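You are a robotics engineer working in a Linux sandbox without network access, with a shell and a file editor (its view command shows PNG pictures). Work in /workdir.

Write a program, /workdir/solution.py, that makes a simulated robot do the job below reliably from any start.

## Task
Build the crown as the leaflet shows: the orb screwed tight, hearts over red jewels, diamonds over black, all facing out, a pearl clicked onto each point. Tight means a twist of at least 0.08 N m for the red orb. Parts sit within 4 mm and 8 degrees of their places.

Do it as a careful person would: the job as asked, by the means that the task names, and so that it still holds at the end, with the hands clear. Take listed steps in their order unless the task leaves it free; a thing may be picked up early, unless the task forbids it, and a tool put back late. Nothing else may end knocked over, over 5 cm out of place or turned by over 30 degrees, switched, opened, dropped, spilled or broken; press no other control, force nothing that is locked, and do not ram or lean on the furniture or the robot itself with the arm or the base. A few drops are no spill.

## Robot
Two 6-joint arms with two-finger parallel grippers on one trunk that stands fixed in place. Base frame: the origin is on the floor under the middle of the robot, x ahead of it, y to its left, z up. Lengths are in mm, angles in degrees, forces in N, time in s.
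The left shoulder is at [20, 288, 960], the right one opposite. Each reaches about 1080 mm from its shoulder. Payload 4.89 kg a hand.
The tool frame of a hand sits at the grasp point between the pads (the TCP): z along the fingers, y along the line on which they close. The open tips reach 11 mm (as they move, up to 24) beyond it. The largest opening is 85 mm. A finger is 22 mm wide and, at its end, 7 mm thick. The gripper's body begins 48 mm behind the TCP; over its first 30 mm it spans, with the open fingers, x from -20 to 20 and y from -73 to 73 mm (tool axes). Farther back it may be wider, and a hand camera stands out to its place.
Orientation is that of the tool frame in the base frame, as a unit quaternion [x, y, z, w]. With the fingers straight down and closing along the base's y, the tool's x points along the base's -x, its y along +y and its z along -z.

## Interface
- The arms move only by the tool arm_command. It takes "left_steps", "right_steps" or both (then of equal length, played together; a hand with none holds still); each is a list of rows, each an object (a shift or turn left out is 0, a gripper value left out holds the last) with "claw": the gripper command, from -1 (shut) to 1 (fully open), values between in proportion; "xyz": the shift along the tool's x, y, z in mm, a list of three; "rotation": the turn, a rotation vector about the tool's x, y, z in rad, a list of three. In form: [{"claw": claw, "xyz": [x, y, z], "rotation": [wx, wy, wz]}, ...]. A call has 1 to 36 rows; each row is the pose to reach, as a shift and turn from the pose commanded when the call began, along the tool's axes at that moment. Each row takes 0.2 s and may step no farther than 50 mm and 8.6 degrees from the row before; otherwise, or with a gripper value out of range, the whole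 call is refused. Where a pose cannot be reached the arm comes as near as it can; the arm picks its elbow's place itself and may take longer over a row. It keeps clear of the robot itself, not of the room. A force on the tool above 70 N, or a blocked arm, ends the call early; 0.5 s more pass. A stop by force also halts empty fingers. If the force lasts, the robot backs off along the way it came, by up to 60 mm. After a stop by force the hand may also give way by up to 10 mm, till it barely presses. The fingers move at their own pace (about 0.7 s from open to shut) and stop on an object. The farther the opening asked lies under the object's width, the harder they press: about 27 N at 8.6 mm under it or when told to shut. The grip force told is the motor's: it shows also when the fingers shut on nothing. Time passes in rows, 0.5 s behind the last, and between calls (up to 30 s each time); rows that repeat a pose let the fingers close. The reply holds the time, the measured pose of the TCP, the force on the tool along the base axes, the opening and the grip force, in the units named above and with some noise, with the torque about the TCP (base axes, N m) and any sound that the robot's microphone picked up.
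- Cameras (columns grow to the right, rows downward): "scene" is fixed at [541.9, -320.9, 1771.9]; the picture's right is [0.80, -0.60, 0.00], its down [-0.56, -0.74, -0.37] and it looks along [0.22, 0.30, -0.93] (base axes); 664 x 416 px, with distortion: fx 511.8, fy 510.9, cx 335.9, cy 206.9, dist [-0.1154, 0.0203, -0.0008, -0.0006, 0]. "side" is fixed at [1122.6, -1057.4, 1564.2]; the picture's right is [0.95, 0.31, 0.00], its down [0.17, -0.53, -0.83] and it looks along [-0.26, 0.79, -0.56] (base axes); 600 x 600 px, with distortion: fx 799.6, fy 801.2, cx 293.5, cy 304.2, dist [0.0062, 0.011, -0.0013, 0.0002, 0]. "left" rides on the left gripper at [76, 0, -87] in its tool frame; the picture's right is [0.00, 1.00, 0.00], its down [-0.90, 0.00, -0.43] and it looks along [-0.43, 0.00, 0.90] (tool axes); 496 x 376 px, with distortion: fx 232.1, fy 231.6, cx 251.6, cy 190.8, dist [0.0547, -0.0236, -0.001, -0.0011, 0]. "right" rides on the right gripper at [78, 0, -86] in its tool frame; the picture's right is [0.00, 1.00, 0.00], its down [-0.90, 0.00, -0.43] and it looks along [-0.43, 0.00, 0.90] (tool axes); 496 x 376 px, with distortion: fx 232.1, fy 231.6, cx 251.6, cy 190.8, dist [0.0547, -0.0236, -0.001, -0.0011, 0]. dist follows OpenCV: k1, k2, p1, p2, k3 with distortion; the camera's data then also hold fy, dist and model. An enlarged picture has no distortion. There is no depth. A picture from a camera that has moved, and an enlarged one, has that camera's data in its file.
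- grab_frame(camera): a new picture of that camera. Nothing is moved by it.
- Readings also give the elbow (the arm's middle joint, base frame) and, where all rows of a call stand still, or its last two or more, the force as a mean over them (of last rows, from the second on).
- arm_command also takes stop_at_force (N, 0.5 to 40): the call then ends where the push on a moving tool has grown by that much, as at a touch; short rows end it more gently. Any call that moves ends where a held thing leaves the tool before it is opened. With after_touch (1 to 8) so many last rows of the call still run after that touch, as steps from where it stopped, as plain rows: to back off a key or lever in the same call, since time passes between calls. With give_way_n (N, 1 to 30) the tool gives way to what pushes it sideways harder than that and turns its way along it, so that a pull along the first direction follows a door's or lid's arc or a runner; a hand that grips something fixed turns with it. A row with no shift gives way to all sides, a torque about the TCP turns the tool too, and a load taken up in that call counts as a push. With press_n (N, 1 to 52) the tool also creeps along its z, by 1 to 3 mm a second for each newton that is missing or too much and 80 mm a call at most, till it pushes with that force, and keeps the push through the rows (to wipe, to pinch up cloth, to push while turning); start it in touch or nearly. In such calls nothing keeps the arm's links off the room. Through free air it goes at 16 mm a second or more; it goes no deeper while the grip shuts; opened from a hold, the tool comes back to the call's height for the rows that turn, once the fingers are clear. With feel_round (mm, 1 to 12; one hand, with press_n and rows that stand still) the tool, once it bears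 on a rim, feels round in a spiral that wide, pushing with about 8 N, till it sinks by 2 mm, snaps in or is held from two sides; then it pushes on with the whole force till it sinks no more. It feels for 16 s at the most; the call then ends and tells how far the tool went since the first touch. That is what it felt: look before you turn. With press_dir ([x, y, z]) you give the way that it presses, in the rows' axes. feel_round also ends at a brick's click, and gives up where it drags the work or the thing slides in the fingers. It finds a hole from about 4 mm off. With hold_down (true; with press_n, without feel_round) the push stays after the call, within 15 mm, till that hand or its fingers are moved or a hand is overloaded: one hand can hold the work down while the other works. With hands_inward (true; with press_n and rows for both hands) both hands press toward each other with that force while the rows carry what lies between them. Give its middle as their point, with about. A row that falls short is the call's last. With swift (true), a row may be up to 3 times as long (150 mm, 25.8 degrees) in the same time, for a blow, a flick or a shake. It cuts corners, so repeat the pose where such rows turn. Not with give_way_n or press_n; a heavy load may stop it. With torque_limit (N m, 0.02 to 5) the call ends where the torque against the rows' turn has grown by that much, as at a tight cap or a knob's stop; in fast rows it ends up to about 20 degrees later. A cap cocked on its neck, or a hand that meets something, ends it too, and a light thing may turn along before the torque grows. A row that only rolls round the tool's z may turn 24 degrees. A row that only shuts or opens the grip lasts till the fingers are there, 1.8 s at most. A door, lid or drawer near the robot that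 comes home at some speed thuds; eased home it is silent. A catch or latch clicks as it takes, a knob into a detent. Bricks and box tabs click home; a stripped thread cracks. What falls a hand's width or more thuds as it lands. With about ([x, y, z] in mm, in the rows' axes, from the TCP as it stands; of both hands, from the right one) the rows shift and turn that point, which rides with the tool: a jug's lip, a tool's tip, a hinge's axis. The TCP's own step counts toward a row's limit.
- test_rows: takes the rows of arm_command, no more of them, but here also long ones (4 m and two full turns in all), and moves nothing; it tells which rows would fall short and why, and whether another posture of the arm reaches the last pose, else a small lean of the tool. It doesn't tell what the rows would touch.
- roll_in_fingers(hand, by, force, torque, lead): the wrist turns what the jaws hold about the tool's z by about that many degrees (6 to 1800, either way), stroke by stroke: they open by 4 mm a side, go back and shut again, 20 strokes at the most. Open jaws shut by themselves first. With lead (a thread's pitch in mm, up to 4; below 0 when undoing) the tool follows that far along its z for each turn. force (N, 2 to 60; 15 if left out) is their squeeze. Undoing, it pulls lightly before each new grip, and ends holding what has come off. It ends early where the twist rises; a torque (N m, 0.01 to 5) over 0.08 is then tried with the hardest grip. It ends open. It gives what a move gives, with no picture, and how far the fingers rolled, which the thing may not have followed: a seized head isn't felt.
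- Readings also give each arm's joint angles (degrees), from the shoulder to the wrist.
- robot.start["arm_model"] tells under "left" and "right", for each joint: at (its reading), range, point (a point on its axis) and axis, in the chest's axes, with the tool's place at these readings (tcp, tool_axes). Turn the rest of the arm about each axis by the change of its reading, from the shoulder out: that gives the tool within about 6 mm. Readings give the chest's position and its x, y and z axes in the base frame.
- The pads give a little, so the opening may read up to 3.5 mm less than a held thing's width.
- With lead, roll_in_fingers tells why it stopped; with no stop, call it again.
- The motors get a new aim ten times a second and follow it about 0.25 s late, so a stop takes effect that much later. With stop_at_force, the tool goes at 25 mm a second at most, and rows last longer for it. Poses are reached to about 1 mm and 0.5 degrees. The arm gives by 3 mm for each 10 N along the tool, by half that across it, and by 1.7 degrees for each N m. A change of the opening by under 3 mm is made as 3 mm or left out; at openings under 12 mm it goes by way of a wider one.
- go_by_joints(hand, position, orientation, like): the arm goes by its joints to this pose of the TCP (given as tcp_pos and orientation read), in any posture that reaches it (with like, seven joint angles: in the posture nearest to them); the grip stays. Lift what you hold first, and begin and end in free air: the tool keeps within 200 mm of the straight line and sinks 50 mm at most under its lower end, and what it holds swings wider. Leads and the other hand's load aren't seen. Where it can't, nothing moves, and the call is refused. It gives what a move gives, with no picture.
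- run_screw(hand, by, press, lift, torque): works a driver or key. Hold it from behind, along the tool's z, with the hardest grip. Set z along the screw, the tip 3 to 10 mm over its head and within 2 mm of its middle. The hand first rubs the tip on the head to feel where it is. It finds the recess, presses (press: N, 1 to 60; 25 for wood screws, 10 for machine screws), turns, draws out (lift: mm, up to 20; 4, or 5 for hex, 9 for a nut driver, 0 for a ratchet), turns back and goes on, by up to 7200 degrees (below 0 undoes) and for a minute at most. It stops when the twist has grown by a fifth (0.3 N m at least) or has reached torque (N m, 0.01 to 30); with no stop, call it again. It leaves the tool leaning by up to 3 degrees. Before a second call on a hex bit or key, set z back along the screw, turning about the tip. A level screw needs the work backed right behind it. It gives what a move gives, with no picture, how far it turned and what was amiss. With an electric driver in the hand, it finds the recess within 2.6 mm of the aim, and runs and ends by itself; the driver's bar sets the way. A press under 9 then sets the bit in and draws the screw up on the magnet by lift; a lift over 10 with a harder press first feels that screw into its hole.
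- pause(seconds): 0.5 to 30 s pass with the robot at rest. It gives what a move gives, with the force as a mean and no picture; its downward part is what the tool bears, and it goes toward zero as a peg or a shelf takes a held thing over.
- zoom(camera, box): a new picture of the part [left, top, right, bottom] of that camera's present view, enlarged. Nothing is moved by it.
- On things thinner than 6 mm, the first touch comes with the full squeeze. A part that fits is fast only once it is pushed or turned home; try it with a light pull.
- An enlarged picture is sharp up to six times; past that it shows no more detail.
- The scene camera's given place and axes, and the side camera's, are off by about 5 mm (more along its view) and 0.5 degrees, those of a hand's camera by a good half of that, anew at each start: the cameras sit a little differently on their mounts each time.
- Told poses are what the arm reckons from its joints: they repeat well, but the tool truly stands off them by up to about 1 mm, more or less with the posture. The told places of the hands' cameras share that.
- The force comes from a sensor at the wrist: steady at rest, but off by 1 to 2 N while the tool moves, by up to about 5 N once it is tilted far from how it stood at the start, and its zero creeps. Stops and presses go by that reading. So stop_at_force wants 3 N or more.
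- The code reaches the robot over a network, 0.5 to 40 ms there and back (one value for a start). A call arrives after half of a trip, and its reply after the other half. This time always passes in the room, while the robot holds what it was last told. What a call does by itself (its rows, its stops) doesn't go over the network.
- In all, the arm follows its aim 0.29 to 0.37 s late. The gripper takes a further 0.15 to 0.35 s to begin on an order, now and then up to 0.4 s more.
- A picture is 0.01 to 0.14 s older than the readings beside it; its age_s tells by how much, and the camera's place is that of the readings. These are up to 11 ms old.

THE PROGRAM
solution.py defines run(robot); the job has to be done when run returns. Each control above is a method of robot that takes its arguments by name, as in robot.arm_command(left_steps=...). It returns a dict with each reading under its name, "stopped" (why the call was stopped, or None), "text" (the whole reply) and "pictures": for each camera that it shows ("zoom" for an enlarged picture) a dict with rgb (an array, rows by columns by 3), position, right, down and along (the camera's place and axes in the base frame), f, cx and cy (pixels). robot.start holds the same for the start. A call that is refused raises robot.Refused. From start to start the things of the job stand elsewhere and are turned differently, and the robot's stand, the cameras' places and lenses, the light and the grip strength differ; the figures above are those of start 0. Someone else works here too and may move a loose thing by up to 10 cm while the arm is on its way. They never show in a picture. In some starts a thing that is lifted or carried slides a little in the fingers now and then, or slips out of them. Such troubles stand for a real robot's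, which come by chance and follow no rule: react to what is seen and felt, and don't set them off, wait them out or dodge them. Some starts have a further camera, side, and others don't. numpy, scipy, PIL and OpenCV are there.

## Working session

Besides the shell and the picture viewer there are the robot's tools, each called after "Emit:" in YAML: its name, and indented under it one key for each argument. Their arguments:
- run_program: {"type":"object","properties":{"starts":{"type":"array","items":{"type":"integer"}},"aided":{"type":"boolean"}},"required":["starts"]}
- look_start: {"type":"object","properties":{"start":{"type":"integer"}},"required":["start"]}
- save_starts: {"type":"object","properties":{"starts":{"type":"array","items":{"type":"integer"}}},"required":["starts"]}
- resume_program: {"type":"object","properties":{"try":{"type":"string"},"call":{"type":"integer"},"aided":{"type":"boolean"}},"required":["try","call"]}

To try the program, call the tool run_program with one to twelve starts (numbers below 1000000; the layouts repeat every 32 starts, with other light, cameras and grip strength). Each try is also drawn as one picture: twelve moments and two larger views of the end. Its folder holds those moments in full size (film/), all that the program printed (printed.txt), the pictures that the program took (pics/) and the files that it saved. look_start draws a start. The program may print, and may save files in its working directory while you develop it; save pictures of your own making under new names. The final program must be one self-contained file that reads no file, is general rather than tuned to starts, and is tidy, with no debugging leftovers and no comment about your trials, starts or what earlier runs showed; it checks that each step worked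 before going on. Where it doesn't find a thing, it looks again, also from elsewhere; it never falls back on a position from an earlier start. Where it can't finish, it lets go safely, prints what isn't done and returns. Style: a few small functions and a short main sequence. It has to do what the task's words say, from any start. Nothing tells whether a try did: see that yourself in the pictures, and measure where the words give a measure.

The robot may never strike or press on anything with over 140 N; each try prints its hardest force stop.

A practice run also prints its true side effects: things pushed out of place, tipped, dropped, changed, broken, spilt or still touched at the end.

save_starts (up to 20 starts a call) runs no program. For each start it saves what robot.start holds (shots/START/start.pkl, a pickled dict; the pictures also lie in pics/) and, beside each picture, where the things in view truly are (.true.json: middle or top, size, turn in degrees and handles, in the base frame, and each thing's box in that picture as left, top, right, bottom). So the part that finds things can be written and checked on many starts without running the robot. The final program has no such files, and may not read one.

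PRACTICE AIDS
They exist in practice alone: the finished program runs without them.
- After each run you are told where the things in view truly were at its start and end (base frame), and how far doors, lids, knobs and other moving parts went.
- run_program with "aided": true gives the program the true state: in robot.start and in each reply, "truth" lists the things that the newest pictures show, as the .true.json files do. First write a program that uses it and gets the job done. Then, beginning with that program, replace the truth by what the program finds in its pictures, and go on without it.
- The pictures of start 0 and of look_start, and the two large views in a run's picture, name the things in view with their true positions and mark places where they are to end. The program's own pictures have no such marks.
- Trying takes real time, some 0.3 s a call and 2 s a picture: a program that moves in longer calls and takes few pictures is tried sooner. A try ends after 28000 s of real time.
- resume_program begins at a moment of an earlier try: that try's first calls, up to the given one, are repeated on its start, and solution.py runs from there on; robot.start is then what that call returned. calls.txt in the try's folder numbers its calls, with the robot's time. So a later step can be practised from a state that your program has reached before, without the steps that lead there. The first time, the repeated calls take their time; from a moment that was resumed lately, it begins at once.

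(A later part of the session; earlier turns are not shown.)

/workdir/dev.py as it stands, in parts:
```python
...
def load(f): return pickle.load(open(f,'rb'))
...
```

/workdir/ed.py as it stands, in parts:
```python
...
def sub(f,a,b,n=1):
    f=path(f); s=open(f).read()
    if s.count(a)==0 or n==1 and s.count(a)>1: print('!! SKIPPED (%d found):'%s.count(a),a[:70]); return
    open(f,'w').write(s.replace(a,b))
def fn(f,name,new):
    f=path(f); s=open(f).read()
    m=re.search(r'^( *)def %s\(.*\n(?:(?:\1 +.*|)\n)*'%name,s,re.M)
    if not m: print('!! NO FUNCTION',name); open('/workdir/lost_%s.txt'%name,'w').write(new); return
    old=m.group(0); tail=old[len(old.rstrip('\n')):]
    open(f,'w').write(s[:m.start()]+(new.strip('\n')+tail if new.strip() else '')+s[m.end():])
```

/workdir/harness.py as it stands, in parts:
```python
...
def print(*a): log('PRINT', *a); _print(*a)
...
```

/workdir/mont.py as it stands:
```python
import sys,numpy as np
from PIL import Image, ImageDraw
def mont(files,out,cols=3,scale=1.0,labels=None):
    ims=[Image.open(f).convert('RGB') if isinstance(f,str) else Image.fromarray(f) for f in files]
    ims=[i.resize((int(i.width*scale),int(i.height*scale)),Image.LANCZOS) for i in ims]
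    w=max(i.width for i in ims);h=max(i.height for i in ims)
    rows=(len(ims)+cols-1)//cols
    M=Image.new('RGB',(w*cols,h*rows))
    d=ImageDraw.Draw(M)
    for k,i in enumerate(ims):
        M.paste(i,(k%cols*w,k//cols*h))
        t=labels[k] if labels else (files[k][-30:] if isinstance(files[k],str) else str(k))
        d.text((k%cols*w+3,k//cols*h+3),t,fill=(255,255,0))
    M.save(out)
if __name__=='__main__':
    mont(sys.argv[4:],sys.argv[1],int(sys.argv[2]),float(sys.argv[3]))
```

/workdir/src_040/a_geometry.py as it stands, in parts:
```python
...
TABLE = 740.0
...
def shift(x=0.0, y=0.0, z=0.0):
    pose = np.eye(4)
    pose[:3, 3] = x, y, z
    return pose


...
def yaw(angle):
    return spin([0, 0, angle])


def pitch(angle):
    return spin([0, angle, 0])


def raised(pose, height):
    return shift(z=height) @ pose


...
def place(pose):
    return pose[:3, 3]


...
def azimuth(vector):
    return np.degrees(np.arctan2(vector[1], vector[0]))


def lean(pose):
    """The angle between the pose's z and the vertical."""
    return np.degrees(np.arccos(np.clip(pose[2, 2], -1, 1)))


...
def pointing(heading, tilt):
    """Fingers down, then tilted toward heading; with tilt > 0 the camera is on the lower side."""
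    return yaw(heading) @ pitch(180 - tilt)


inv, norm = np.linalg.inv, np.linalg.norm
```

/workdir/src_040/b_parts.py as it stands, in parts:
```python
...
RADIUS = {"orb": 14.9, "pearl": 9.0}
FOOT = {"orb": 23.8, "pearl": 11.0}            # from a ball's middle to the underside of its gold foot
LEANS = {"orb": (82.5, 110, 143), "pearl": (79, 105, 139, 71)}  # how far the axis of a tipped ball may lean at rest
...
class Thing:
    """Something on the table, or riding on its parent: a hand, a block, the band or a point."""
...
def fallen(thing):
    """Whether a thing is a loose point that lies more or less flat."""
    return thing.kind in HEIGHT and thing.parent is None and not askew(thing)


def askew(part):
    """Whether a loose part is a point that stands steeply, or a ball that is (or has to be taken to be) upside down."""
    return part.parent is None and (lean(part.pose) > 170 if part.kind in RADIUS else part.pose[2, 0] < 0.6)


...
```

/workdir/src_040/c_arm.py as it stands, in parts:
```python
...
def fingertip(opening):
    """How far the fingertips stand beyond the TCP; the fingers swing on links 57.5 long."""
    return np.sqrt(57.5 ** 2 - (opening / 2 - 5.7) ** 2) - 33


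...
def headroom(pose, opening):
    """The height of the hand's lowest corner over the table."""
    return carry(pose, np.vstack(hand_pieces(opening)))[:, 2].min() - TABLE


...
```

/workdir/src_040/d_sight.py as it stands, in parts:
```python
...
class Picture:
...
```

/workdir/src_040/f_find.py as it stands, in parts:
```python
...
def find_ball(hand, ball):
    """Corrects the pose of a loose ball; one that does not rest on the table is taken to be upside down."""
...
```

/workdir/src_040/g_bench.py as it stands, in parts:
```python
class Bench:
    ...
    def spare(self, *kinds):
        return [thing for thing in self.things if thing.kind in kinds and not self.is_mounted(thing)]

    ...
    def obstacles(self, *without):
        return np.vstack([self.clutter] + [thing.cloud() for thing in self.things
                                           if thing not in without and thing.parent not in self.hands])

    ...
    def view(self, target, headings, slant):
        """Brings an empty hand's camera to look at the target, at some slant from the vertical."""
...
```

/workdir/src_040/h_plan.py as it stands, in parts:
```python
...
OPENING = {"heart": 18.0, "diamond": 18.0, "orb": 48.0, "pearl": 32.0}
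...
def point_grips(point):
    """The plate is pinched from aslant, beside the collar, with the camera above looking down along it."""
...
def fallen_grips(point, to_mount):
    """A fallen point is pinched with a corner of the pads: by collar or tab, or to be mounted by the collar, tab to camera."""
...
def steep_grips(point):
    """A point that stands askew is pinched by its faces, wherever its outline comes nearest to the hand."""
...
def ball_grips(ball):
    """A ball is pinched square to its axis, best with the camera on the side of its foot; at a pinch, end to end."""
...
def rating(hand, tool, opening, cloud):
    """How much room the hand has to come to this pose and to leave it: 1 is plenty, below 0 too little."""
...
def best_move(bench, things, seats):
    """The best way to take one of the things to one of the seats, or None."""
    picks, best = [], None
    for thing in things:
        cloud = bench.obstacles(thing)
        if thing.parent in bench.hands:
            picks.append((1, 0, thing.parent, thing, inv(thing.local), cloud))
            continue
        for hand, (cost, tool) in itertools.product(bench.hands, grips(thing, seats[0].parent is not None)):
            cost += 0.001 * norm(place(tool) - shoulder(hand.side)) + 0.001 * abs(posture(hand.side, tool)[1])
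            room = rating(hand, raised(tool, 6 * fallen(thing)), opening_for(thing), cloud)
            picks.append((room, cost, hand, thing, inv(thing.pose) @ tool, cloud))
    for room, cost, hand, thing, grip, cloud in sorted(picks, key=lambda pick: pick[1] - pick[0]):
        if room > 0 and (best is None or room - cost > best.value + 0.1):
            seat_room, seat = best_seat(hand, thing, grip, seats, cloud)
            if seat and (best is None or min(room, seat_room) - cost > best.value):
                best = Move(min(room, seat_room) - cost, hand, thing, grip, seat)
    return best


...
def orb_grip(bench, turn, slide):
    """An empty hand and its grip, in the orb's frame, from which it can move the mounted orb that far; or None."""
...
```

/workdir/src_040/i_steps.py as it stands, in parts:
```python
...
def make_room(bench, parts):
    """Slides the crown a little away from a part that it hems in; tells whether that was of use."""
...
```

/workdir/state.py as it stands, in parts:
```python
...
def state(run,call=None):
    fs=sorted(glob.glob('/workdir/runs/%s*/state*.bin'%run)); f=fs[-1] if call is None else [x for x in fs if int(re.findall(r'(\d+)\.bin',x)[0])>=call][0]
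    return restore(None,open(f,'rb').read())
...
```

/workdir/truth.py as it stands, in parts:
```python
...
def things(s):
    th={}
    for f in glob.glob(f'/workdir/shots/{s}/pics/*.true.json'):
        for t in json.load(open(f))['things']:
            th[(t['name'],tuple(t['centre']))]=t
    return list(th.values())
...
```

View /workdir/v/a.png

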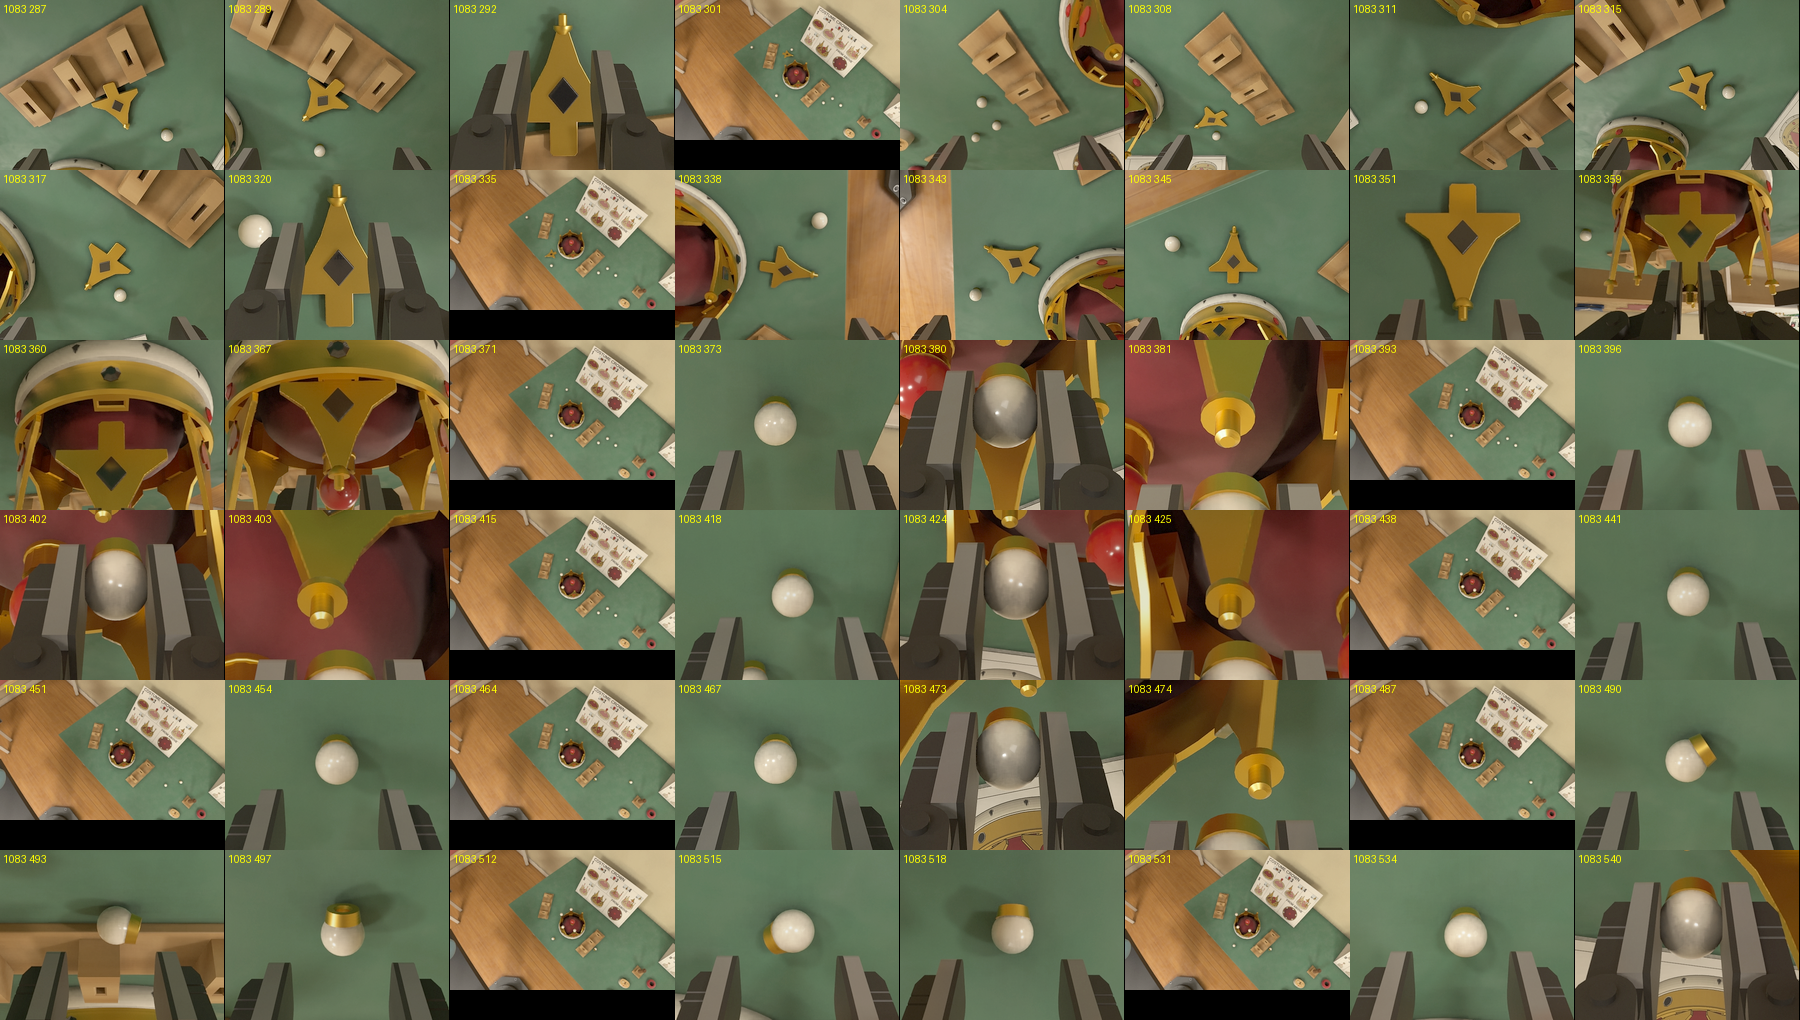

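```bash
cd /workdir && cat state.py dev.py ed.py; sed -n 1,200p harness.py; ls runs/039_start1051 | head -50
```

```text
from dev import *
import zlib,re
src=open('/workdir/harness.py').read()
exec(src[src.index('def restore'):src.index('def survey')])
def state(run,call=None):
    fs=sorted(glob.glob('/workdir/runs/%s*/state*.bin'%run)); f=fs[-1] if call is None else [x for x in fs if int(re.findall(r'(\d+)\.bin',x)[0])>=call][0]
    return restore(None,open(f,'rb').read())
def plot(b,extra=(),f='/workdir/v/a.png',mid=None,ext=300,sc=1.5):
    mid=place(b.band.pose) if mid is None else mid; n=int(2*ext*sc); im=np.zeros((n,n,3),np.uint8)
    def put(c,col):
        for p in c[np.argsort(c[:,2])]:
            cv2.circle(im,(int((mid[1]-p[1]+ext)*sc),int((mid[0]-p[0]+ext)*sc)),1,tuple(int(v*np.clip(.35+(p[2]-740)/120,0,1)) for v in col),-1)
    put(b.clutter,(255,80,80)); put(b.open_places,(0,160,0))
    for t in b.things: put(t.cloud(),(255,255,0) if t.kind in HEIGHT else (255,255,255))
    for c in extra: put(c,(0,255,255))
    return im
import sys,time,pickle,glob,os
exec(''.join(open(f).read() for f in sorted(glob.glob('/workdir/src/[a-z]_*.py'))))
from mont import mont
np.set_printoptions(linewidth=200,suppress=True,precision=2)
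def load(f): return pickle.load(open(f,'rb'))
def draw(pic,pose,model,scale=1,gain=1.4,col=(0,255,255),im=None):
    if im is None: im=cv2.resize(np.clip(pic.rgb*gain,0,255).astype(np.uint8),None,fx=scale,fy=scale,interpolation=cv2.INTER_CUBIC)
    pts,_,_=outline(pic,pose,[m[0] for m in model])
    for u,v in (pic.project(carry(pose,pts))+.5)*scale-.5:
        cv2.circle(im,(int(round(u)),int(round(v))),0,col,-1)
    return im
def scan(pic,pose,a,b,w=(0,0,0),n=600,least=.12):
    a,b,w=[np.array(v,float) for v in(a,b,w)]
    t=np.linspace(0,1,n); pts=a+t[None,:,None]*(b-a)+np.linspace(-1,1,9)[:,None,None]*w
    s=pic.sample(pic.project(carry(pose,pts))).mean(0); g=norm(gaussian_filter1d(s,3,axis=0,order=1),axis=1)
    k=np.argmax(abs(b-a))
    return [(round(float(pts[4,i,k]),2),round(float(g[i]/g.max()),1)) for i in range(1,n-1) if g[i]>g[i-1] and g[i]>=g[i+1] and g[i]>least*g.max()]
def flatview(pic,pose,ax,ay,xr,yr,res=.1,gain=1.4,grid=5,off=(0,0,0)):
    xs=np.arange(*xr,res); ys=np.arange(yr[1],yr[0],-res)
    pts=np.array(off,float)+xs[None,:,None]*np.eye(3)[ax]+ys[:,None,None]*np.eye(3)[ay]
    im=np.clip(pic.sample(pic.project(carry(pose,pts)))*gain,0,255).astype(np.uint8); ov=im.copy()
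    for g in range(-200,200,grid):
        x=int(round((g-xr[0])/res)); y=int(round((yr[1]-g)/res))
        cv2.line(ov,(x,0),(x,9999),(0,255,255)); cv2.line(ov,(0,y),(9999,y),(0,255,255))
        cv2.putText(im,str(g),(x+2,11),0,.35,(255,255,255)); cv2.putText(im,str(g),(1,y-2),0,.35,(255,255,255))
    return cv2.addWeighted(im,.8,ov,.2,0)
import re,glob
def path(f): return glob.glob('/workdir/src/%s_*.py'%f)[0] if len(f)==1 else f
def sub(f,a,b,n=1):
    f=path(f); s=open(f).read()
    if s.count(a)==0 or n==1 and s.count(a)>1: print('!! SKIPPED (%d found):'%s.count(a),a[:70]); return
    open(f,'w').write(s.replace(a,b))
def fn(f,name,new):
    f=path(f); s=open(f).read()
    m=re.search(r'^( *)def %s\(.*\n(?:(?:\1 +.*|)\n)*'%name,s,re.M)
    if not m: print('!! NO FUNCTION',name); open('/workdir/lost_%s.txt'%name,'w').write(new); return
    old=m.group(0); tail=old[len(old.rstrip('\n')):]
    open(f,'w').write(s[:m.start()]+(new.strip('\n')+tail if new.strip() else '')+s[m.end():])


# ======== DEV HARNESS
import pickle, time, traceback, base64, zlib
np.set_printoptions(linewidth=220, suppress=True, precision=1)
DEV = dict(n=0, calls=0, t=0.0, truth=[], last={}, pic=None)
NAMES = {'band': 'crown band', 'pearl': 'pearl', 'orb': 'red orb', 'block': 'slotted block', 'heart': 'tall heart point', 'diamond': 'short diamond point'}
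MID = {'band': 36.5, 'block': 13.5, 'heart': 32.25, 'diamond': 21.25, 'orb': -4.4, 'pearl': -1}
_print = print
def log(*a): _print('[%d %.0f]' % (DEV['calls'], DEV['t']), *a, file=open('log.txt', 'a'), flush=True)
def print(*a): log('PRINT', *a); _print(*a)
class Spy:
    def __init__(s, robot): s._r = robot; s.start = robot.start; s.Refused = robot.Refused
    def __getattr__(s, name):
        def call(**kw):
            r = getattr(s._r, name)(**kw); DEV['calls'] += 1; DEV['t'] = r.get('t', DEV['t'])
            if r.get('pictures'):
                DEV['truth'] = r.get('truth') or []; DEV['pic'] = list(r['pictures'].values())[0]
                if kw.get('camera') == 'scene':
                    pickle.dump((DEV['pic'], DEV['truth']), open('scene%03d.pkl' % DEV['calls'], 'wb'))
                    now = [t for t in DEV['truth']]
                    if DEV['last']:
                        log('  changed:', [(t['name'][-11:], [int(v) for v in t['centre']], int(t['yaw']), t['tilt']) for t in now if not any(o['name'] == t['name'] and norm(np.subtract(o['centre'], t['centre'])) < 4 and abs(wrap(o['yaw'] - t['yaw'])) < 8 for o in DEV['last'])])
                    DEV['last'] = now
            extra = [l for l in r['text'].split('\n') if l.startswith(('heard', 'stopped')) or 'out of reach' in l]
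            if extra: log('  !', [e[:130] for e in extra])
            return r
        return call
def versus(kind, pose):
    if kind not in NAMES: return ''
    c = carry(pose, [0, 0, MID[kind]]); T = [t for t in DEV['truth'] if t['name'] == NAMES[kind]]
    if not T: return 'no truth'
    t = min(T, key=lambda t: norm(t['centre'] - c)); a = azimuth(pose[:3, 0])
    dy = {'band': wrap(a - t['yaw'] - 30, 120), 'block': wrap(a - t['yaw'] + 90, 180), 'heart': wrap(a - t['yaw'] + 90), 'diamond': wrap(a - t['yaw'] + 90)}.get(kind, 0)
    return 'err %s dyaw %.1f lean %.1f/%d' % (c - t['centre'], dy, lean(pose), t['tilt'])
_fit = fit
def fit(picture, pose, model, spread, pivot=(0, 0, 0), tries=8):
    t0 = time.process_time(); out, share = _fit(picture, pose, model, spread, pivot, tries)
    if DEV.get('quiet') is not None:
        DEV['quiet'].append(share); return out, share
    full = next((k for k, m in MODELS.items() if m is model), 'part'); kind = full.split()[-1]
    if traceback.extract_stack()[-2].name in ('find_ball', '<listcomp>', '<dictcomp>', '<genexpr>', 'read_block'): return out, share
    DEV['n'] += 1
    stack = [f.name for f in traceback.extract_stack()[:-1] if f.name.startswith(('find_', 'inspect_', 'calib', 'read_'))]
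    d = inv(pose @ shift(*pivot)) @ out @ shift(*pivot)
    name = 'fit%03d_%s_%s' % (DEV['n'], stack[-1] if stack else '', kind)
    pickle.dump(dict(data=DEV['pic'], view=picture.view, pose=pose, out=out, kind=full, spread=spread, pivot=pivot, tries=tries, truth=DEV['truth'], share=share, hidden=picture.hidden), open(name + '.pkl', 'wb'))
    log('   ', name, 'q %.2f' % share, 'd', place(d), rotvec(d), versus(kind, out), '%.1fs' % (time.process_time() - t0))
    return out, share
def traced(name, show=lambda *a, **k: '', after=lambda r, *a, **k: None):
    f = globals()[name]
    def g(*a, **k):
        log(name, show(*a, **k)); t0 = time.process_time(); r = f(*a, **k); x = after(r, *a, **k)
        if x is not None: log('  ->', x, '%.1fs' % (time.process_time() - t0))
        return r
    globals()[name] = g
def tellmove(m):
    if not m: return 'none'
    P, Q = m.thing.pose @ m.grip, m.seat.pose @ m.grip
    return '%.2f %s %s at %s tilt %.0f roll %.0f -> %s tilt %.0f roll %.0f' % (m.value, m.hand.name, m.thing.kind, place(m.thing.pose), 180 - lean(P), posture(m.hand.side, P)[1], place(m.seat.pose), 180 - lean(Q), posture(m.hand.side, Q)[1])
traced('take', lambda b, m: tellmove(m), lambda r, b, m: (r, m.hand.width))
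traced('put_on', lambda b, h, s: '%s %s' % (s.kind, place(s.pose)), lambda r, *a: r)
for _n in ('turn_crown', 'make_room', 'drag', 'screw_orb', 'rearrange', 'lay_down', 'put_aside'): traced(_n)
traced('spot_changes', lambda p, e, k, t: k, lambda r, *a: [p[:2].tolist() for p in r])
_match = match_colour
def match_colour(pictures, kind, spot, things):
    DEV['n'] += 1; n = 'fit%03d_match_%s' % (DEV['n'], kind); out = None; t0 = time.process_time()
    d = dict(pics=[{**vars(p), 'rgb': p.rgb.round().astype(np.uint8), 'hidden': p.hidden.copy()} for p in pictures], kind=kind, spot=spot, things=[(t.kind, t.pose) for t in things], truth=DEV['truth'])
    try: out = _match(pictures, kind, spot, things); return out
    finally:
        d['out'] = out and out.pose; pickle.dump(d, open(n + '.pkl', 'wb')); log('   ', n, spot[:2], out and (place(out.pose), round(out.pose[2, 0], 2), versus(kind, out.pose)), '%.1fs' % (time.process_time() - t0))
traced('read_block', after=lambda r, *a: [(t.kind, round(azimuth(t.pose[:3, 0]))) for t in r])
def logged(name):
    f = globals()[name]
    def g(hand, thing, *more):
        DEV['n'] += 1; DEV['quiet'] = []; d = dict(pose=thing.pose, kind=('whole ' if thing.kind in HEIGHT else '') + thing.kind, hand=hand.pose, width=hand.width, mount=hand.mount, share=0)
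        try: return f(hand, thing, *more)
        finally:
            d.update(out=thing.pose, data=DEV['pic'], view=hand.lens.view, truth=DEV['truth'], share=max(DEV['quiet'][thing.kind in RADIUS:], default=0), shares=DEV['quiet']); DEV['quiet'] = None; n = 'fit%03d_%s_%s' % (DEV['n'], name, thing.kind)
            pickle.dump(d, open(n + '.pkl', 'wb')); log('   ', n, 'q %.2f' % d['share'], versus(thing.kind, thing.pose))
    globals()[name] = g
logged('find_ball')
_follow = Hand.follow
def follow(self, poses, opening=None, **limits):
    r = _follow(self, poses, opening, **limits)
    if limits or len(poses) == 2 and poses[0] is poses[1]:
        log('    touch' if limits else '    step', r, 'off', place(self.pose) - place(poses[-1]), 'F', self.force, 'Tz', self.torque[2], 'w', self.width)
    return r
Hand.follow = follow
_feel = Hand.feel
def feel(self, force):
    z = self.pose[2, 3]; _feel(self, force); log('    FEEL dz %.1f' % (self.pose[2, 3] - z), 'F', self.force, 'w', self.width)
Hand.feel = feel
def held_logged(name):
    f = globals()[name]
    def g(hand):
        thing = hand.held; DEV['n'] += 1; DEV['quiet'] = []; d = dict(pose=thing.pose, kind={'find_held_point': 'held ', 'find_hanging_point': 'whole '}.get(name, '') + thing.kind, hand=hand.pose, width=hand.width, mount=hand.mount)
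        try: return f(hand)
        finally:
            d.update(out=thing.pose, data=DEV['pic'], view=hand.lens.view, truth=DEV['truth'], share=max(DEV['quiet'], default=0)); n = 'fit%03d_%s_%s' % (DEV['n'], name, thing.kind); s = inv(d['pose']) @ thing.pose
            pickle.dump(d, open(n + '.pkl', 'wb')); log('   ', n, 'q %.2f' % d['share'], 'd', place(s), rotvec(s), versus(thing.kind, thing.pose), 'SLIDE' if differs(s, np.eye(4), 5, 6) else ''); DEV['quiet'] = None
    globals()[name] = g
held_logged('find_held_point'); held_logged('find_held_ball'); held_logged('find_hanging_point')
_survey = Bench.survey
def snapshot(self):
    r = self.robot; self.robot = None
    for h in self.hands: h.robot = None; h.lens.rgb = np.zeros(h.lens.rgb.shape, np.uint8)
    state = dict(bench={k: v for k, v in vars(self).items() if k not in ('hands', 'things', 'band', 'earlier')}, earlier=self.earlier and {**vars(self.earlier), 'rgb': self.earlier.rgb.round().astype(np.uint8)}, band=self.things.index(self.band) if self.band else None,
                 hands=[{k: v for k, v in vars(h).items() if k not in ('held', 'lens')} for h in self.hands], lens=[vars(h.lens) for h in self.hands],
                 things=[{**vars(t), 'parent': None if t.parent is None else (self.things + self.hands).index(t.parent)} for t in self.things])
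    self.robot = r
    for h in self.hands: h.robot = r
    return zlib.compress(pickle.dumps(state))
def restore(robot, blob):
    s = pickle.loads(zlib.decompress(blob)); b = Bench.__new__(Bench); vars(b).update(s['bench']); b.robot = robot
    b.hands = [Hand.__new__(Hand) for _ in range(2)]; b.things = [Thing.__new__(Thing) for _ in s['things']]
    for h, v, l in zip(b.hands, s['hands'], s['lens']):
        vars(h).update(v); h.robot = robot; h.held = None; h.lens = Picture.__new__(Picture); vars(h.lens).update(l)
    for t, v in zip(b.things, s['things']):
        vars(t).update(v); t.parent = None if v['parent'] is None else (b.things + b.hands)[v['parent']]
        if t.parent in b.hands: t.parent.held = t
    b.earlier = None; b.lost = getattr(b, 'lost', {})
    if not hasattr(b, "home") and s["band"] is not None: b.home = place(b.things[s['band']].pose)
    if s.get('earlier'): b.earlier = Picture.__new__(Picture); vars(b.earlier).update(s['earlier']); b.earlier.rgb = b.earlier.rgb.astype(np.float32)
    b.band = None if s['band'] is None else b.things[s['band']]
    return b
def survey(self):
    open('state%03d.bin' % DEV['calls'], 'wb').write(snapshot(self))
    log('== survey; left:', ' '.join(j[0] for j in jobs_left(self)))
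    _survey(self)
    log('  spare', [(t.kind[0], *place(t.pose)[:2].astype(int).tolist()) for t in self.spare('orb', 'pearl')], len(self.clutter))
Bench.survey = survey
_run = run
def run(robot):
    global Bench
    robot = Spy(robot)
    if RESUMES:
        RESUME = RESUMES[min(RESUMES, key=lambda t: abs(t - robot.start['t']))]
        DEV['calls'] = RESUME[0]; b = restore(robot, base64.b64decode(RESUME[1])); Bench = lambda r: b
        Hand.calibrate = lambda s: None
    _run(robot)
    robot.grab_frame(camera='scene')
calls.txt
film
film.png
fit001_calibrate_pads.pkl
fit002_calibrate_pads.pkl
fit003_find_band_band.pkl
fit004_find_band_band.pkl
fit005__band.pkl
fit006_inspect_block_block.pkl
fit007_inspect_block_block.pkl
fit008_find_ball_orb.pkl
fit009_find_ball_orb.pkl
fit010_find_ball_orb.pkl
fit011_find_held_ball_orb.pkl
fit012_find_band_band.pkl
fit013_find_band_band.pkl
fit014_find_band_band.pkl
fit015_find_band_band.pkl
fit016_find_point_heart.pkl
fit017_find_held_point_heart.pkl
fit018_find_band_band.pkl
fit019_find_point_heart.pkl
fit020_find_point_heart.pkl
fit021_find_held_point_heart.pkl
fit022_find_band_band.pkl
fit023_find_point_heart.pkl
fit024_find_band_band.pkl
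fit025_find_band_band.pkl
fit026_find_band_band.pkl
fit027_find_band_band.pkl
fit028_find_band_band.pkl
fit029_find_band_band.pkl
fit030_find_point_heart.pkl
fit031_find_held_point_heart.pkl
fit032_find_band_band.pkl
fit033_find_point_heart.pkl
fit034_find_point_diamond.pkl
fit035_find_held_point_diamond.pkl
fit036_find_band_band.pkl
fit037_find_point_diamond.pkl
fit038_find_point_diamond.pkl
fit039_find_held_point_diamond.pkl
fit040_find_band_band.pkl
fit041_find_point_diamond.pkl
fit042_find_band_band.pkl
fit043_find_band_band.pkl
fit044_find_band_band.pkl
fit045_find_point_diamond.pkl
fit046_find_held_point_diamond.pkl
fit047_find_band_band.pkl
```

```bash
cd /workdir && export OMP_NUM_THREADS=1 && cat > t_c.py <<'E'
from state import *
import json
from PIL import Image
b=state('039_start1051')
print([(t.kind,place(t.pose).round().tolist(),t.parent and t.parent.kind) for t in b.things])
d='runs/041_start1083/pics/493_zoom'
data=json.load(open(d+'.json')); data['rgb']=np.asarray(Image.open(d+'.png').convert('RGB'))
pic=Picture(data)
class H:
    pose=pic.view@inv(b.hands[1].mount); width=32
    def look(s,*a): return pic
ball=Thing('pearl',shift(827,-247,751))
find_ball(H(),ball); print(place(ball.pose),lean(ball.pose),azimuth(ball.pose[:3,2]))
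old=b.spare('pearl')
for t in old: b.things.remove(t)
b.things.append(ball)
pickle.dump(ball.pose,open('p1083.pkl','wb'))
cloud=b.obstacles(ball)
gs=list(ball_grips(ball)); print(len(gs))
print(sorted([(round(rating(h,t,32,cloud),2),round(c,2)) for c,t in gs for h in b.hands])[-5:])
print(best_move(b,[ball],[ball]))
E
python3 t_c.py
```

```text
[('band', [827.0, -18.0, 739.0], None), ('pearl', [811.0, -93.0, 854.0], 'diamond'), ('pearl', [755.0, -43.0, 875.0], 'heart'), ('pearl', [899.0, 7.0, 852.0], 'diamond'), ('pearl', [885.0, -68.0, 875.0], 'heart'), ('pearl', [948.0, 154.0, 751.0], None), ('pearl', [770.0, 33.0, 853.0], 'diamond'), ('block', [837.0, -197.0, 740.0], None), ('block', [802.0, 218.0, 740.0], None), ('diamond', [769.0, 32.0, 786.0], 'band'), ('diamond', [812.0, -93.0, 787.0], 'band'), ('heart', [755.0, -43.0, 786.0], 'band'), ('heart', [885.0, -69.0, 786.0], 'band'), ('diamond', [899.0, 7.0, 785.0], 'band'), ('heart', [843.0, 57.0, 786.0], 'band'), ('orb', [827.0, -18.0, 827.0], 'band')]
[ 828.32 -246.26  748.46] 104.58497268711162 -3.9464523252760713
120
[(np.float64(-0.12), np.float64(1.4)), (np.float64(-0.12), np.float64(2.37)), (np.float64(-0.08), np.float64(2.2)), (np.float64(-0.01), np.float64(1.9)), (np.float64(-0.0), np.float64(1.2))]
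None
```

```bash
cd /workdir && export OMP_NUM_THREADS=1 && python3 - <<'E'
from ed import *
fn('h','ball_grips','''
def ball_grips(ball, anyhow=False):
    """A ball is pinched square to its axis, best with the camera on the side of its foot; else end to end, or anyhow."""
    size, asides = RADIUS[ball.kind], (0, 7, -7) if askew(ball) or ball.kind == "pearl" and lean(ball.pose) > 20 else (0,)
    for heading, tilt, aside in itertools.product(range(0, 360, 10), (15, 30, 38, 45, 0, -15, -30, -45, -55), asides):
        tool = shift(*place(ball.pose)) @ pointing(heading, tilt) @ shift(aside, 0, 3 + size / 3 - fingertip(2 * size))
        x, y, z = ball.pose[:3, 2] @ tool[:3, :3]
        lift, hold = max(0, 1.5 - headroom(tool, 2 * size)), np.degrees(np.arctan2(-x, -z))
        if lift >= (1.5 if aside else 4):
            continue
        if abs(y) < 0.3:
            yield abs(hold - 15) / 150 + 0.3 * (hold < -1) + abs(y) + abs(aside) / 10, raised(tool, lift)
        elif anyhow or abs(y) > 0.985 and not aside:
            yield 2 - abs(y) + abs(aside) / 10, raised(tool, lift) @ shift(y=y * (size - FOOT[ball.kind] - 1) / 2)
''')
fn('h','grips','''
def grips(thing, seat):
    """The ways to take a thing to such a seat, each with its cost; a thing that only has to be got out is its own seat."""
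    if thing.kind in RADIUS:
        return ball_grips(thing, anyhow=seat is thing)
    if askew(thing):
        return () if seat.parent else steep_grips(thing)
    return fallen_grips(thing, seat.parent is not None) if fallen(thing) else point_grips(thing)
''')
sub('h','grips(thing, seats[0].parent is not None)','grips(thing, seats[0])')
E
python3 t_c.py | tail -1 | cut -c1-300
cat > t_d.py <<'E'
from state import *
import sys
rng=np.random.default_rng(int(sys.argv[1])); kind=sys.argv[2]; N=int(sys.argv[3])
runs=sorted(glob.glob('runs/039_start*'))
out=[]
for n in range(N):
    r=runs[rng.integers(len(runs))][5:]
    if '1058' in r: continue
    b=state(r) if kind=='pearl' else state(r,20)
    for t in b.spare(kind): b.things.remove(t)
    cloud=b.obstacles(); size=RADIUS[kind]
    low=cloud[(cloud[:,2]<TABLE+70)&(norm(cloud[:,:2]-place(b.band.pose)[:2],axis=1)<380)]
    tree=cKDTree(low[:,:2]); edges=ConvexHull(b.open_places[:,:2]).equations
    known=np.vstack([t.cloud() for t in b.things if t.kind in('band','block')])
    while True:
        p=known[rng.integers(len(known))][:2]+rng.uniform(-30,30,2)
        pose=shift(*p,TABLE+size)@yaw(rng.uniform(0,360))@pitch(rng.choice(LEANS[kind][:3]))
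        ball=Thing(kind,pose); g=tree.query(ball.cloud()[::5,:2])[0].min(); gc=tree.query(p)[0]
        if size-1<gc<size+12 and g>0.5 and norm(p-place(b.band.pose)[:2])>90: break
    b.things.append(ball); t0=time.time()
    old=any(rating(h,t,OPENING[kind],cloud)>0 for c,t in ball_grips(ball) for h in b.hands)
    m=best_move(b,[ball],[ball]); dt=time.time()-t0
    near=min((t for t in b.things if t.kind in('band','block')),key=lambda t:norm(t.cloud()[:,:2]-p,axis=1).min())
    print(r,near.kind,p.round(),'gap %.0f lean %.0f'%(gc-size,lean(pose)),'old',old,'new',m and round(m.value,2),'%.1fs'%dt,flush=True)
    out.append((r,pose,old,m is not None))
pickle.dump(out,open('t_d_%s_%s.pkl'%(kind,sys.argv[1]),'wb'))
E
(timeout 500 python3 t_d.py 1 pearl 70 > d1.txt &  timeout 500 python3 t_d.py 2 orb 70 > d2.txt; wait); for f in d1.txt d2.txt; do echo $f; awk '{k=$2" old "($0~/old True/)" new "($0!~/new None/); c[k]++} END{for(k in c) print k,c[k]}' $f | sort; grep None $f; done; head -5 d1.txt
```

```text
       [  0.  ,   0.  ,   0.  ,   1.  ]]), seat=<dev.Thing object at 0x7f6c87564590>)
d1.txt
band old 0 new 0 12
band old 0 new 1 4
band old 1 new 1 6
block old 0 new 0 1
block old 0 new 1 24
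block old 1 new 1 19
039_start1049 band [851.  44.] gap -1 lean 105 old False new None 2.6s
039_start1049 band [902.  -9.] gap 7 lean 79 old False new None 1.7s
039_start1052 band [ 838. -113.] gap 1 lean 105 old False new None 2.3s
039_start1057 band [884.   7.] gap 6 lean 79 old False new None 1.8s
039_start1057 band [872.  15.] gap 2 lean 105 old False new None 2.3s
039_start1050 band [1006.  -38.] gap 5 lean 105 old False new None 0.8s
039_start1057 band [893. -98.] gap 8 lean 79 old False new None 2.0s
039_start1051 band [938. -15.] gap 11 lean 139 old False new None 1.4s
039_start1056 block [ 925. -123.] gap 1 lean 79 old False new None 1.4s
039_start1050 band [936.  89.] gap 6 lean 139 old False new None 1.4s
039_start1054 band [998.   6.] gap 5 lean 79 old False new None 0.9s
039_start1059 band [708. -87.] gap -1 lean 79 old False new None 3.7s
039_start1049 band [890.   7.] gap 2 lean 79 old False new None 1.9s
d2.txt
band old 0 new 0 7
band old 0 new 1 14
band old 1 new 1 15
block old 0 new 0 2
block old 0 new 1 3
block old 1 new 1 23
039_start1053 band [913. -36.] gap 3 lean 143 old False new None 0.8s
039_start1053 band [ 948. -108.] gap 3 lean 82 old False new None 0.6s
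039_start1052 band [1014. -138.] gap 6 lean 82 old False new None 0.5s
039_start1050 band [976.  64.] gap 2 lean 143 old False new None 0.6s
039_start1056 block [1027. -124.] gap 7 lean 82 old False new None 0.5s
039_start1048 block [948. 181.] gap 9 lean 143 old False new None 0.7s
039_start1054 band [964. -79.] gap 12 lean 143 old False new None 0.6s
039_start1054 band [986.  27.] gap 1 lean 82 old False new None 0.6s
039_start1056 band [938.  40.] gap 5 lean 82 old False new None 0.7s
039_start1053 band [ 738. -100.] gap 11 lean 105 old True new -0.91 2.7s
039_start1049 band [851.  44.] gap -1 lean 105 old False new None 2.6s
039_start1049 band [902.  -9.] gap 7 lean 79 old False new None 1.7s
039_start1052 band [ 838. -113.] gap 1 lean 105 old False new None 2.3s
039_start1055 band [909. 182.] gap 6 lean 105 old True new -1.71 1.7s
```

```bash
cd /workdir && export OMP_NUM_THREADS=1 && cat > t_e.py <<'E'
import dev
from state import *
import sys
cases=[c for c in load('t_d_pearl_1.pkl') if not c[3]][int(sys.argv[1])::2]
for r,pose,_,_ in cases:
    b=state(r)
    for t in b.spare('pearl'): b.things.remove(t)
    ball=Thing('pearl',pose); b.things.append(ball); t0=time.time(); did=[]
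    dev.move_crown=lambda bench,turns,slide=(0,0,0): did.append((turns,np.round(slide),orb_grip(bench,turns[0],slide) is not None))
    ok=dev.make_room(b,[ball])
    print(r,place(pose).round(),'rel',(place(pose)-place(b.band.pose))[:2].round(),ok,did,'%.0fs'%(time.time()-t0),flush=True)
E
(timeout 570 python3 t_e.py 0 > e1.txt & timeout 570 python3 t_e.py 1 > e2.txt; wait); cat e1.txt e2.txt
```

```text
039_start1049 [851.  44. 749.] rel [52. 83.] True [([0], array([-50.,   3.,  -0.]), True)] 38s
039_start1052 [ 838. -113.  749.] rel [-91. -39.] True [([0], array([35.,  1., -0.]), True)] 31s
039_start1057 [872.  15. 749.] rel [76. 66.] True [([30], array([-21., -40.,   1.]), True)] 35s
039_start1057 [893. -98. 749.] rel [ 97. -47.] True [([0], array([-37.,  17.,   1.]), True)] 36s
039_start1056 [ 925. -123.  749.] rel [ 58. -90.] True [([0], array([-27.,  31.,   0.]), True)] 25s
039_start1054 [998.   6. 749.] rel [104.  -1.] True [([0], array([-49., -22.,  -1.]), True)] 15s
039_start1049 [890.   7. 749.] rel [91. 46.] True [([0], array([-45., -18.,  -0.]), True)] 28s
039_start1049 [902.  -9. 749.] rel [103.  30.] True [([0], array([-45., -18.,  -0.]), True)] 32s
039_start1057 [884.   7. 749.] rel [88. 59.] True [([0], array([-42.,  -4.,   1.]), True)] 33s
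039_start1050 [1006.  -38.  749.] rel [101. -28.] True [([0], array([-32.,  38.,  -1.]), True)] 12s
039_start1051 [938. -15. 749.] rel [111.   4.] True [([30], array([-43.,  16.,   1.]), True)] 28s
039_start1050 [936.  89. 749.] rel [31. 98.] True [([0], array([-47., -19.,  -1.]), True)] 13s
039_start1059 [708. -87. 749.] rel [-26. -93.] True [([0], array([36., 19.,  0.]), True)] 51s
```

```bash
cd /workdir && export OMP_NUM_THREADS=1 && cat > t_f.py <<'E'
from state import *
import sys
kind,seed=sys.argv[1:3]
for r,pose,old,new in load('t_d_%s_%s.pkl'%(kind,seed)):
    if old or not new: continue
    b=state(r) if kind=='pearl' else state(r,20)
    for t in b.spare(kind): b.things.remove(t)
    ball=Thing(kind,pose); b.things.append(ball)
    m=best_move(b,[ball],[ball]); tool=pose@m.grip
    print(kind,'lean %.0f'%lean(pose),'axis in tool',(pose[:3,2]@tool[:3,:3]).round(2),'mid',place(inv(m.grip)).round(1),'tilt %.0f'%(180-lean(tool)),'room %.2f'%rating(m.hand,tool,OPENING[kind],b.obstacles(ball)),flush=True)
E
(python3 t_f.py pearl 1 > f1.txt & python3 t_f.py orb 2 > f2.txt; wait); cat f1.txt f2.txt; ls *.py | tr '\n' ' '
```

```text
pearl lean 79 axis in tool [ 0.02 -0.97 -0.23] mid [ 1.6 -1.5 21.2] tilt 30 room 0.34
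pearl lean 79 axis in tool [0.74 0.64 0.21] mid [-1.6  1.  21.2] tilt 30 room 0.01
pearl lean 79 axis in tool [0.48 0.88 0.06] mid [-1.6  1.3 21.2] tilt 30 room 0.22
pearl lean 79 axis in tool [ 0.38  0.87 -0.3 ] mid [ 0.3  1.3 19.5] tilt 15 room 0.78
pearl lean 79 axis in tool [ 0.47 -0.88  0.05] mid [-1.6 -1.3 21.2] tilt 30 room 0.03
pearl lean 139 axis in tool [-0.24 -0.64  0.73] mid [-1.6 -1.  21.2] tilt 30 room 0.40
pearl lean 105 axis in tool [-0.09 -0.93  0.35] mid [ 1.6 -1.4 21.2] tilt 30 room 1.00
pearl lean 139 axis in tool [ 0.15 -0.65  0.74] mid [ 7.  -1.  18.4] tilt 15 room 0.74
pearl lean 139 axis in tool [0.36 0.63 0.68] mid [ 7.   0.9 18.4] tilt 15 room 0.38
pearl lean 105 axis in tool [0.11 0.97 0.24] mid [ 1.6  1.4 21.2] tilt 30 room 0.74
pearl lean 105 axis in tool [-0.73  0.67 -0.12] mid [-1.6  1.  21.2] tilt 30 room 0.41
pearl lean 139 axis in tool [-0.03 -0.61  0.79] mid [ 7.  -0.9 18.4] tilt 15 room 0.54
pearl lean 79 axis in tool [ 0.54  0.77 -0.34] mid [ 7.   1.1 18.4] tilt 15 room 0.92
pearl lean 79 axis in tool [ 0.22 -0.94 -0.26] mid [ 7.  -1.4 18.4] tilt 15 room 0.42
pearl lean 79 axis in tool [0.69 0.7  0.18] mid [-1.6  1.1 21.2] tilt 30 room 0.31
pearl lean 105 axis in tool [ 0.18 -0.9   0.4 ] mid [-1.6 -1.3 21.2] tilt 30 room 0.11
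pearl lean 139 axis in tool [ 0.25 -0.64  0.73] mid [ 1.6 -1.  21.2] tilt 30 room 0.19
pearl lean 105 axis in tool [-0.48  0.67  0.57] mid [ 1.6  1.  21.2] tilt 30 room 0.18
pearl lean 79 axis in tool [ 0.51 -0.69 -0.51] mid [ 1.6 -1.  21.2] tilt 30 room 0.57
pearl lean 139 axis in tool [0.04 0.64 0.77] mid [ 7.   1.  18.4] tilt 15 room 0.75
pearl lean 79 axis in tool [-0.22 -0.91 -0.35] mid [-1.6 -1.4 21.2] tilt 30 room 0.33
pearl lean 105 axis in tool [-0.25  0.95  0.2 ] mid [-0.3  1.4 19.5] tilt 15 room 1.00
pearl lean 105 axis in tool [0.12 0.97 0.23] mid [ 1.6  1.4 21.2] tilt 30 room 0.37
pearl lean 79 axis in tool [ 0.66 -0.65 -0.37] mid [ 7.  -1.  18.4] tilt 15 room 0.74
pearl lean 139 axis in tool [-0.38 -0.66  0.65] mid [-1.6 -1.  21.2] tilt 30 room 0.45
pearl lean 79 axis in tool [-0.29  0.87 -0.39] mid [-1.6  1.3 21.2] tilt 30 room 0.71
pearl lean 79 axis in tool [ 0.51 -0.86  0.07] mid [-1.6 -1.3 21.2] tilt 30 room 0.66
pearl lean 79 axis in tool [-0.03 -0.97 -0.24] mid [-1.6 -1.5 21.2] tilt 30 room 0.56
orb lean 110 axis in tool [-0.22  0.91  0.34] mid [-0.   4.5 15.8] tilt 0 room 0.73
orb lean 83 axis in tool [-0.57  0.81 -0.13] mid [-0.   4.  15.8] tilt 0 room 0.47
orb lean 110 axis in tool [-0.64  0.69  0.34] mid [-0.   3.4 15.8] tilt 0 room 0.28
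orb lean 82 axis in tool [ 0.6   0.79 -0.13] mid [ 0.   3.9 15.8] tilt 0 room 0.37
orb lean 110 axis in tool [-0.44 -0.83  0.34] mid [ 0.  -4.1 15.8] tilt 0 room 0.31
orb lean 110 axis in tool [-0.15 -0.91  0.38] mid [-0.1 -4.5 15.9] tilt 55 room 1.00
orb lean 83 axis in tool [ 0.5  -0.87 -0.  ] mid [ 0.  -4.3 15.8] tilt 15 room 0.65
orb lean 110 axis in tool [ 0.03 -0.91  0.41] mid [ 0.  -4.5 15.8] tilt 38 room 0.88
orb lean 143 axis in tool [-0.46 -0.5   0.73] mid [-0.1 -2.5 15.9] tilt 55 room 0.78
orb lean 110 axis in tool [-0.48 -0.81  0.34] mid [-0.  -4.  15.8] tilt 0 room 1.00
orb lean 83 axis in tool [-0.61  0.79  0.03] mid [ 0.   3.9 15.8] tilt 15 room 0.72
orb lean 143 axis in tool [-0.62  0.42  0.66] mid [-0.   2.1 15.8] tilt 15 room 0.51
orb lean 110 axis in tool [-0.29 -0.69  0.66] mid [ 0.  -3.4 15.8] tilt 38 room 0.69
orb lean 110 axis in tool [-0.1   0.93  0.34] mid [ 0.   4.6 15.8] tilt 0 room 0.47
orb lean 110 axis in tool [-0.61  0.61  0.52] mid [ 0.   3.  15.8] tilt 15 room 0.54
orb lean 110 axis in tool [0.2  0.94 0.28] mid [ 0.   4.6 15.8] tilt 45 room 1.00
orb lean 143 axis in tool [ 0.6  -0.6   0.53] mid [ 0.  -3.  15.8] tilt 45 room 0.98
b2.py b3.py b4.py build.py bundle.py cal_run.py calv.py dev.py e1.py e10.py e11.py e12.py e13.py e14.py e15.py e16.py e17.py e18.py e19.py e2.py e20.py e21.py e22.py e23.py e24.py e3.py e4.py e5.py e6.py e7.py e8.py e9.py ed.py ev.py f_old.py harness.py kin.py lg.py lib.py mc.py mk.py mock.py model.py mont.py mt.py p.py rect.py res.py sheet.py sl.py solution.py solution_032.py solution_040.py st1.py st2.py st3.py st4.py state.py study.py study2.py t1.py t2.py t3.py t4.py t5.py t6.py t7.py t8.py t_b.py t_b0.py t_bv.py t_c.py t_cal.py t_d.py t_e.py t_f.py t_fb.py t_g.py t_g2.py t_h.py t_h2.py t_h3.py t_h4.py t_h5.py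 t_hb.py t_k.py t_m.py t_n.py t_o.py t_o2.py t_o3.py t_p.py t_pin.py t_r.py t_se.py t_sil.py t_stray.py t_survey.py t_sz.py t_v.py t_w2.py t_wing.py tb.py tg.py tg2.py tg3.py th.py th2.py th3.py th4.py tq.py truth.py tv.py tw.py unused.py v_st.py vf.py x1.py x2.py x_drop.py x_roll.py x_stop.py x_tip.py 
```

```bash
cd /workdir && cat x_tip.py; cat lg.py
```

```text
def run(robot):
    robot = Spy(robot); bench = Bench(robot); bench.survey()
    random = np.random.default_rng(int(robot.start['pictures']['scene']['rgb'].sum()))
    kind = 'orb' if random.random() < 0.3 else 'pearl'
    want = [139, 180][int(random.random() < 0.5)]
    _print('CASE', kind, want)
    ball = None
    try:
        for step in range(9):
            bench.survey()
            balls = bench.spare(kind)
            ball = min(balls, key=lambda b: norm(place(b.pose) - (last if ball else [680, 0, 740])))
            if not ball.seen and not askew(ball):
                find_ball(bench.view(place(ball.pose), range(-20, 21, 20), 30), ball); ball.seen = True
            _print('step', step, 'lean %.0f' % lean(ball.pose), versus(kind, ball.pose))
            if want and abs(lean(ball.pose) - want) < 20 or step > 3: want = None
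            if not want and lean(ball.pose) < 20: break
            if want:
                for tilt in (want, min(want, lean(ball.pose) + 90), min(want, lean(ball.pose) + 75)):
                    seats = [Thing(kind, shift(*s) @ shift(z=RADIUS[kind]) @ yaw(t) @ pitch(tilt)) for s in open_spots(bench, place(ball.pose))[:2] for t in range(0, 360, 60)]
                    if move := best_move(bench, [ball], seats): break
                if take(bench, move): lay_down(bench, move.hand, move.seat.pose @ inv(ball.local))
            else:
                rearrange(bench, ball)
            last = place(ball.pose); ball.seen = False
    except Exception:
        _print(traceback.format_exc()[-400:])
    clear_away(bench)
import sys,glob,re
f=glob.glob('/workdir/runs/%s*/log.txt'%sys.argv[1])[0]; a,b=(list(map(int,sys.argv[2:4]))+[0,9999][len(sys.argv[2:4]):]); L=open(f).read().split('\n'); out=[]
for i,l in enumerate(L):
    if not l: continue
    n=int(l[1:].split()[0])
    if not a<=n<=b: continue
    if 'find_band' in l and 'find_band' in L[i+1]: continue
    if 'changed: []' in l or 'read_block' in l and 'fit' in l or '  spare' in l and '-v' not in sys.argv or 'force on the tool changed' in l or 'ball_part' in l: continue
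    l=re.sub(r' +',' ',l).replace('[ ','[').replace('find_','').replace('. ',' ').replace('.]',']'); l=re.sub(r' \d+\.\ds$','',l); l=re.sub(r'^\[(\d+) \d+\]',r'\1',l).replace('fit','')
    print(l[:190])
```

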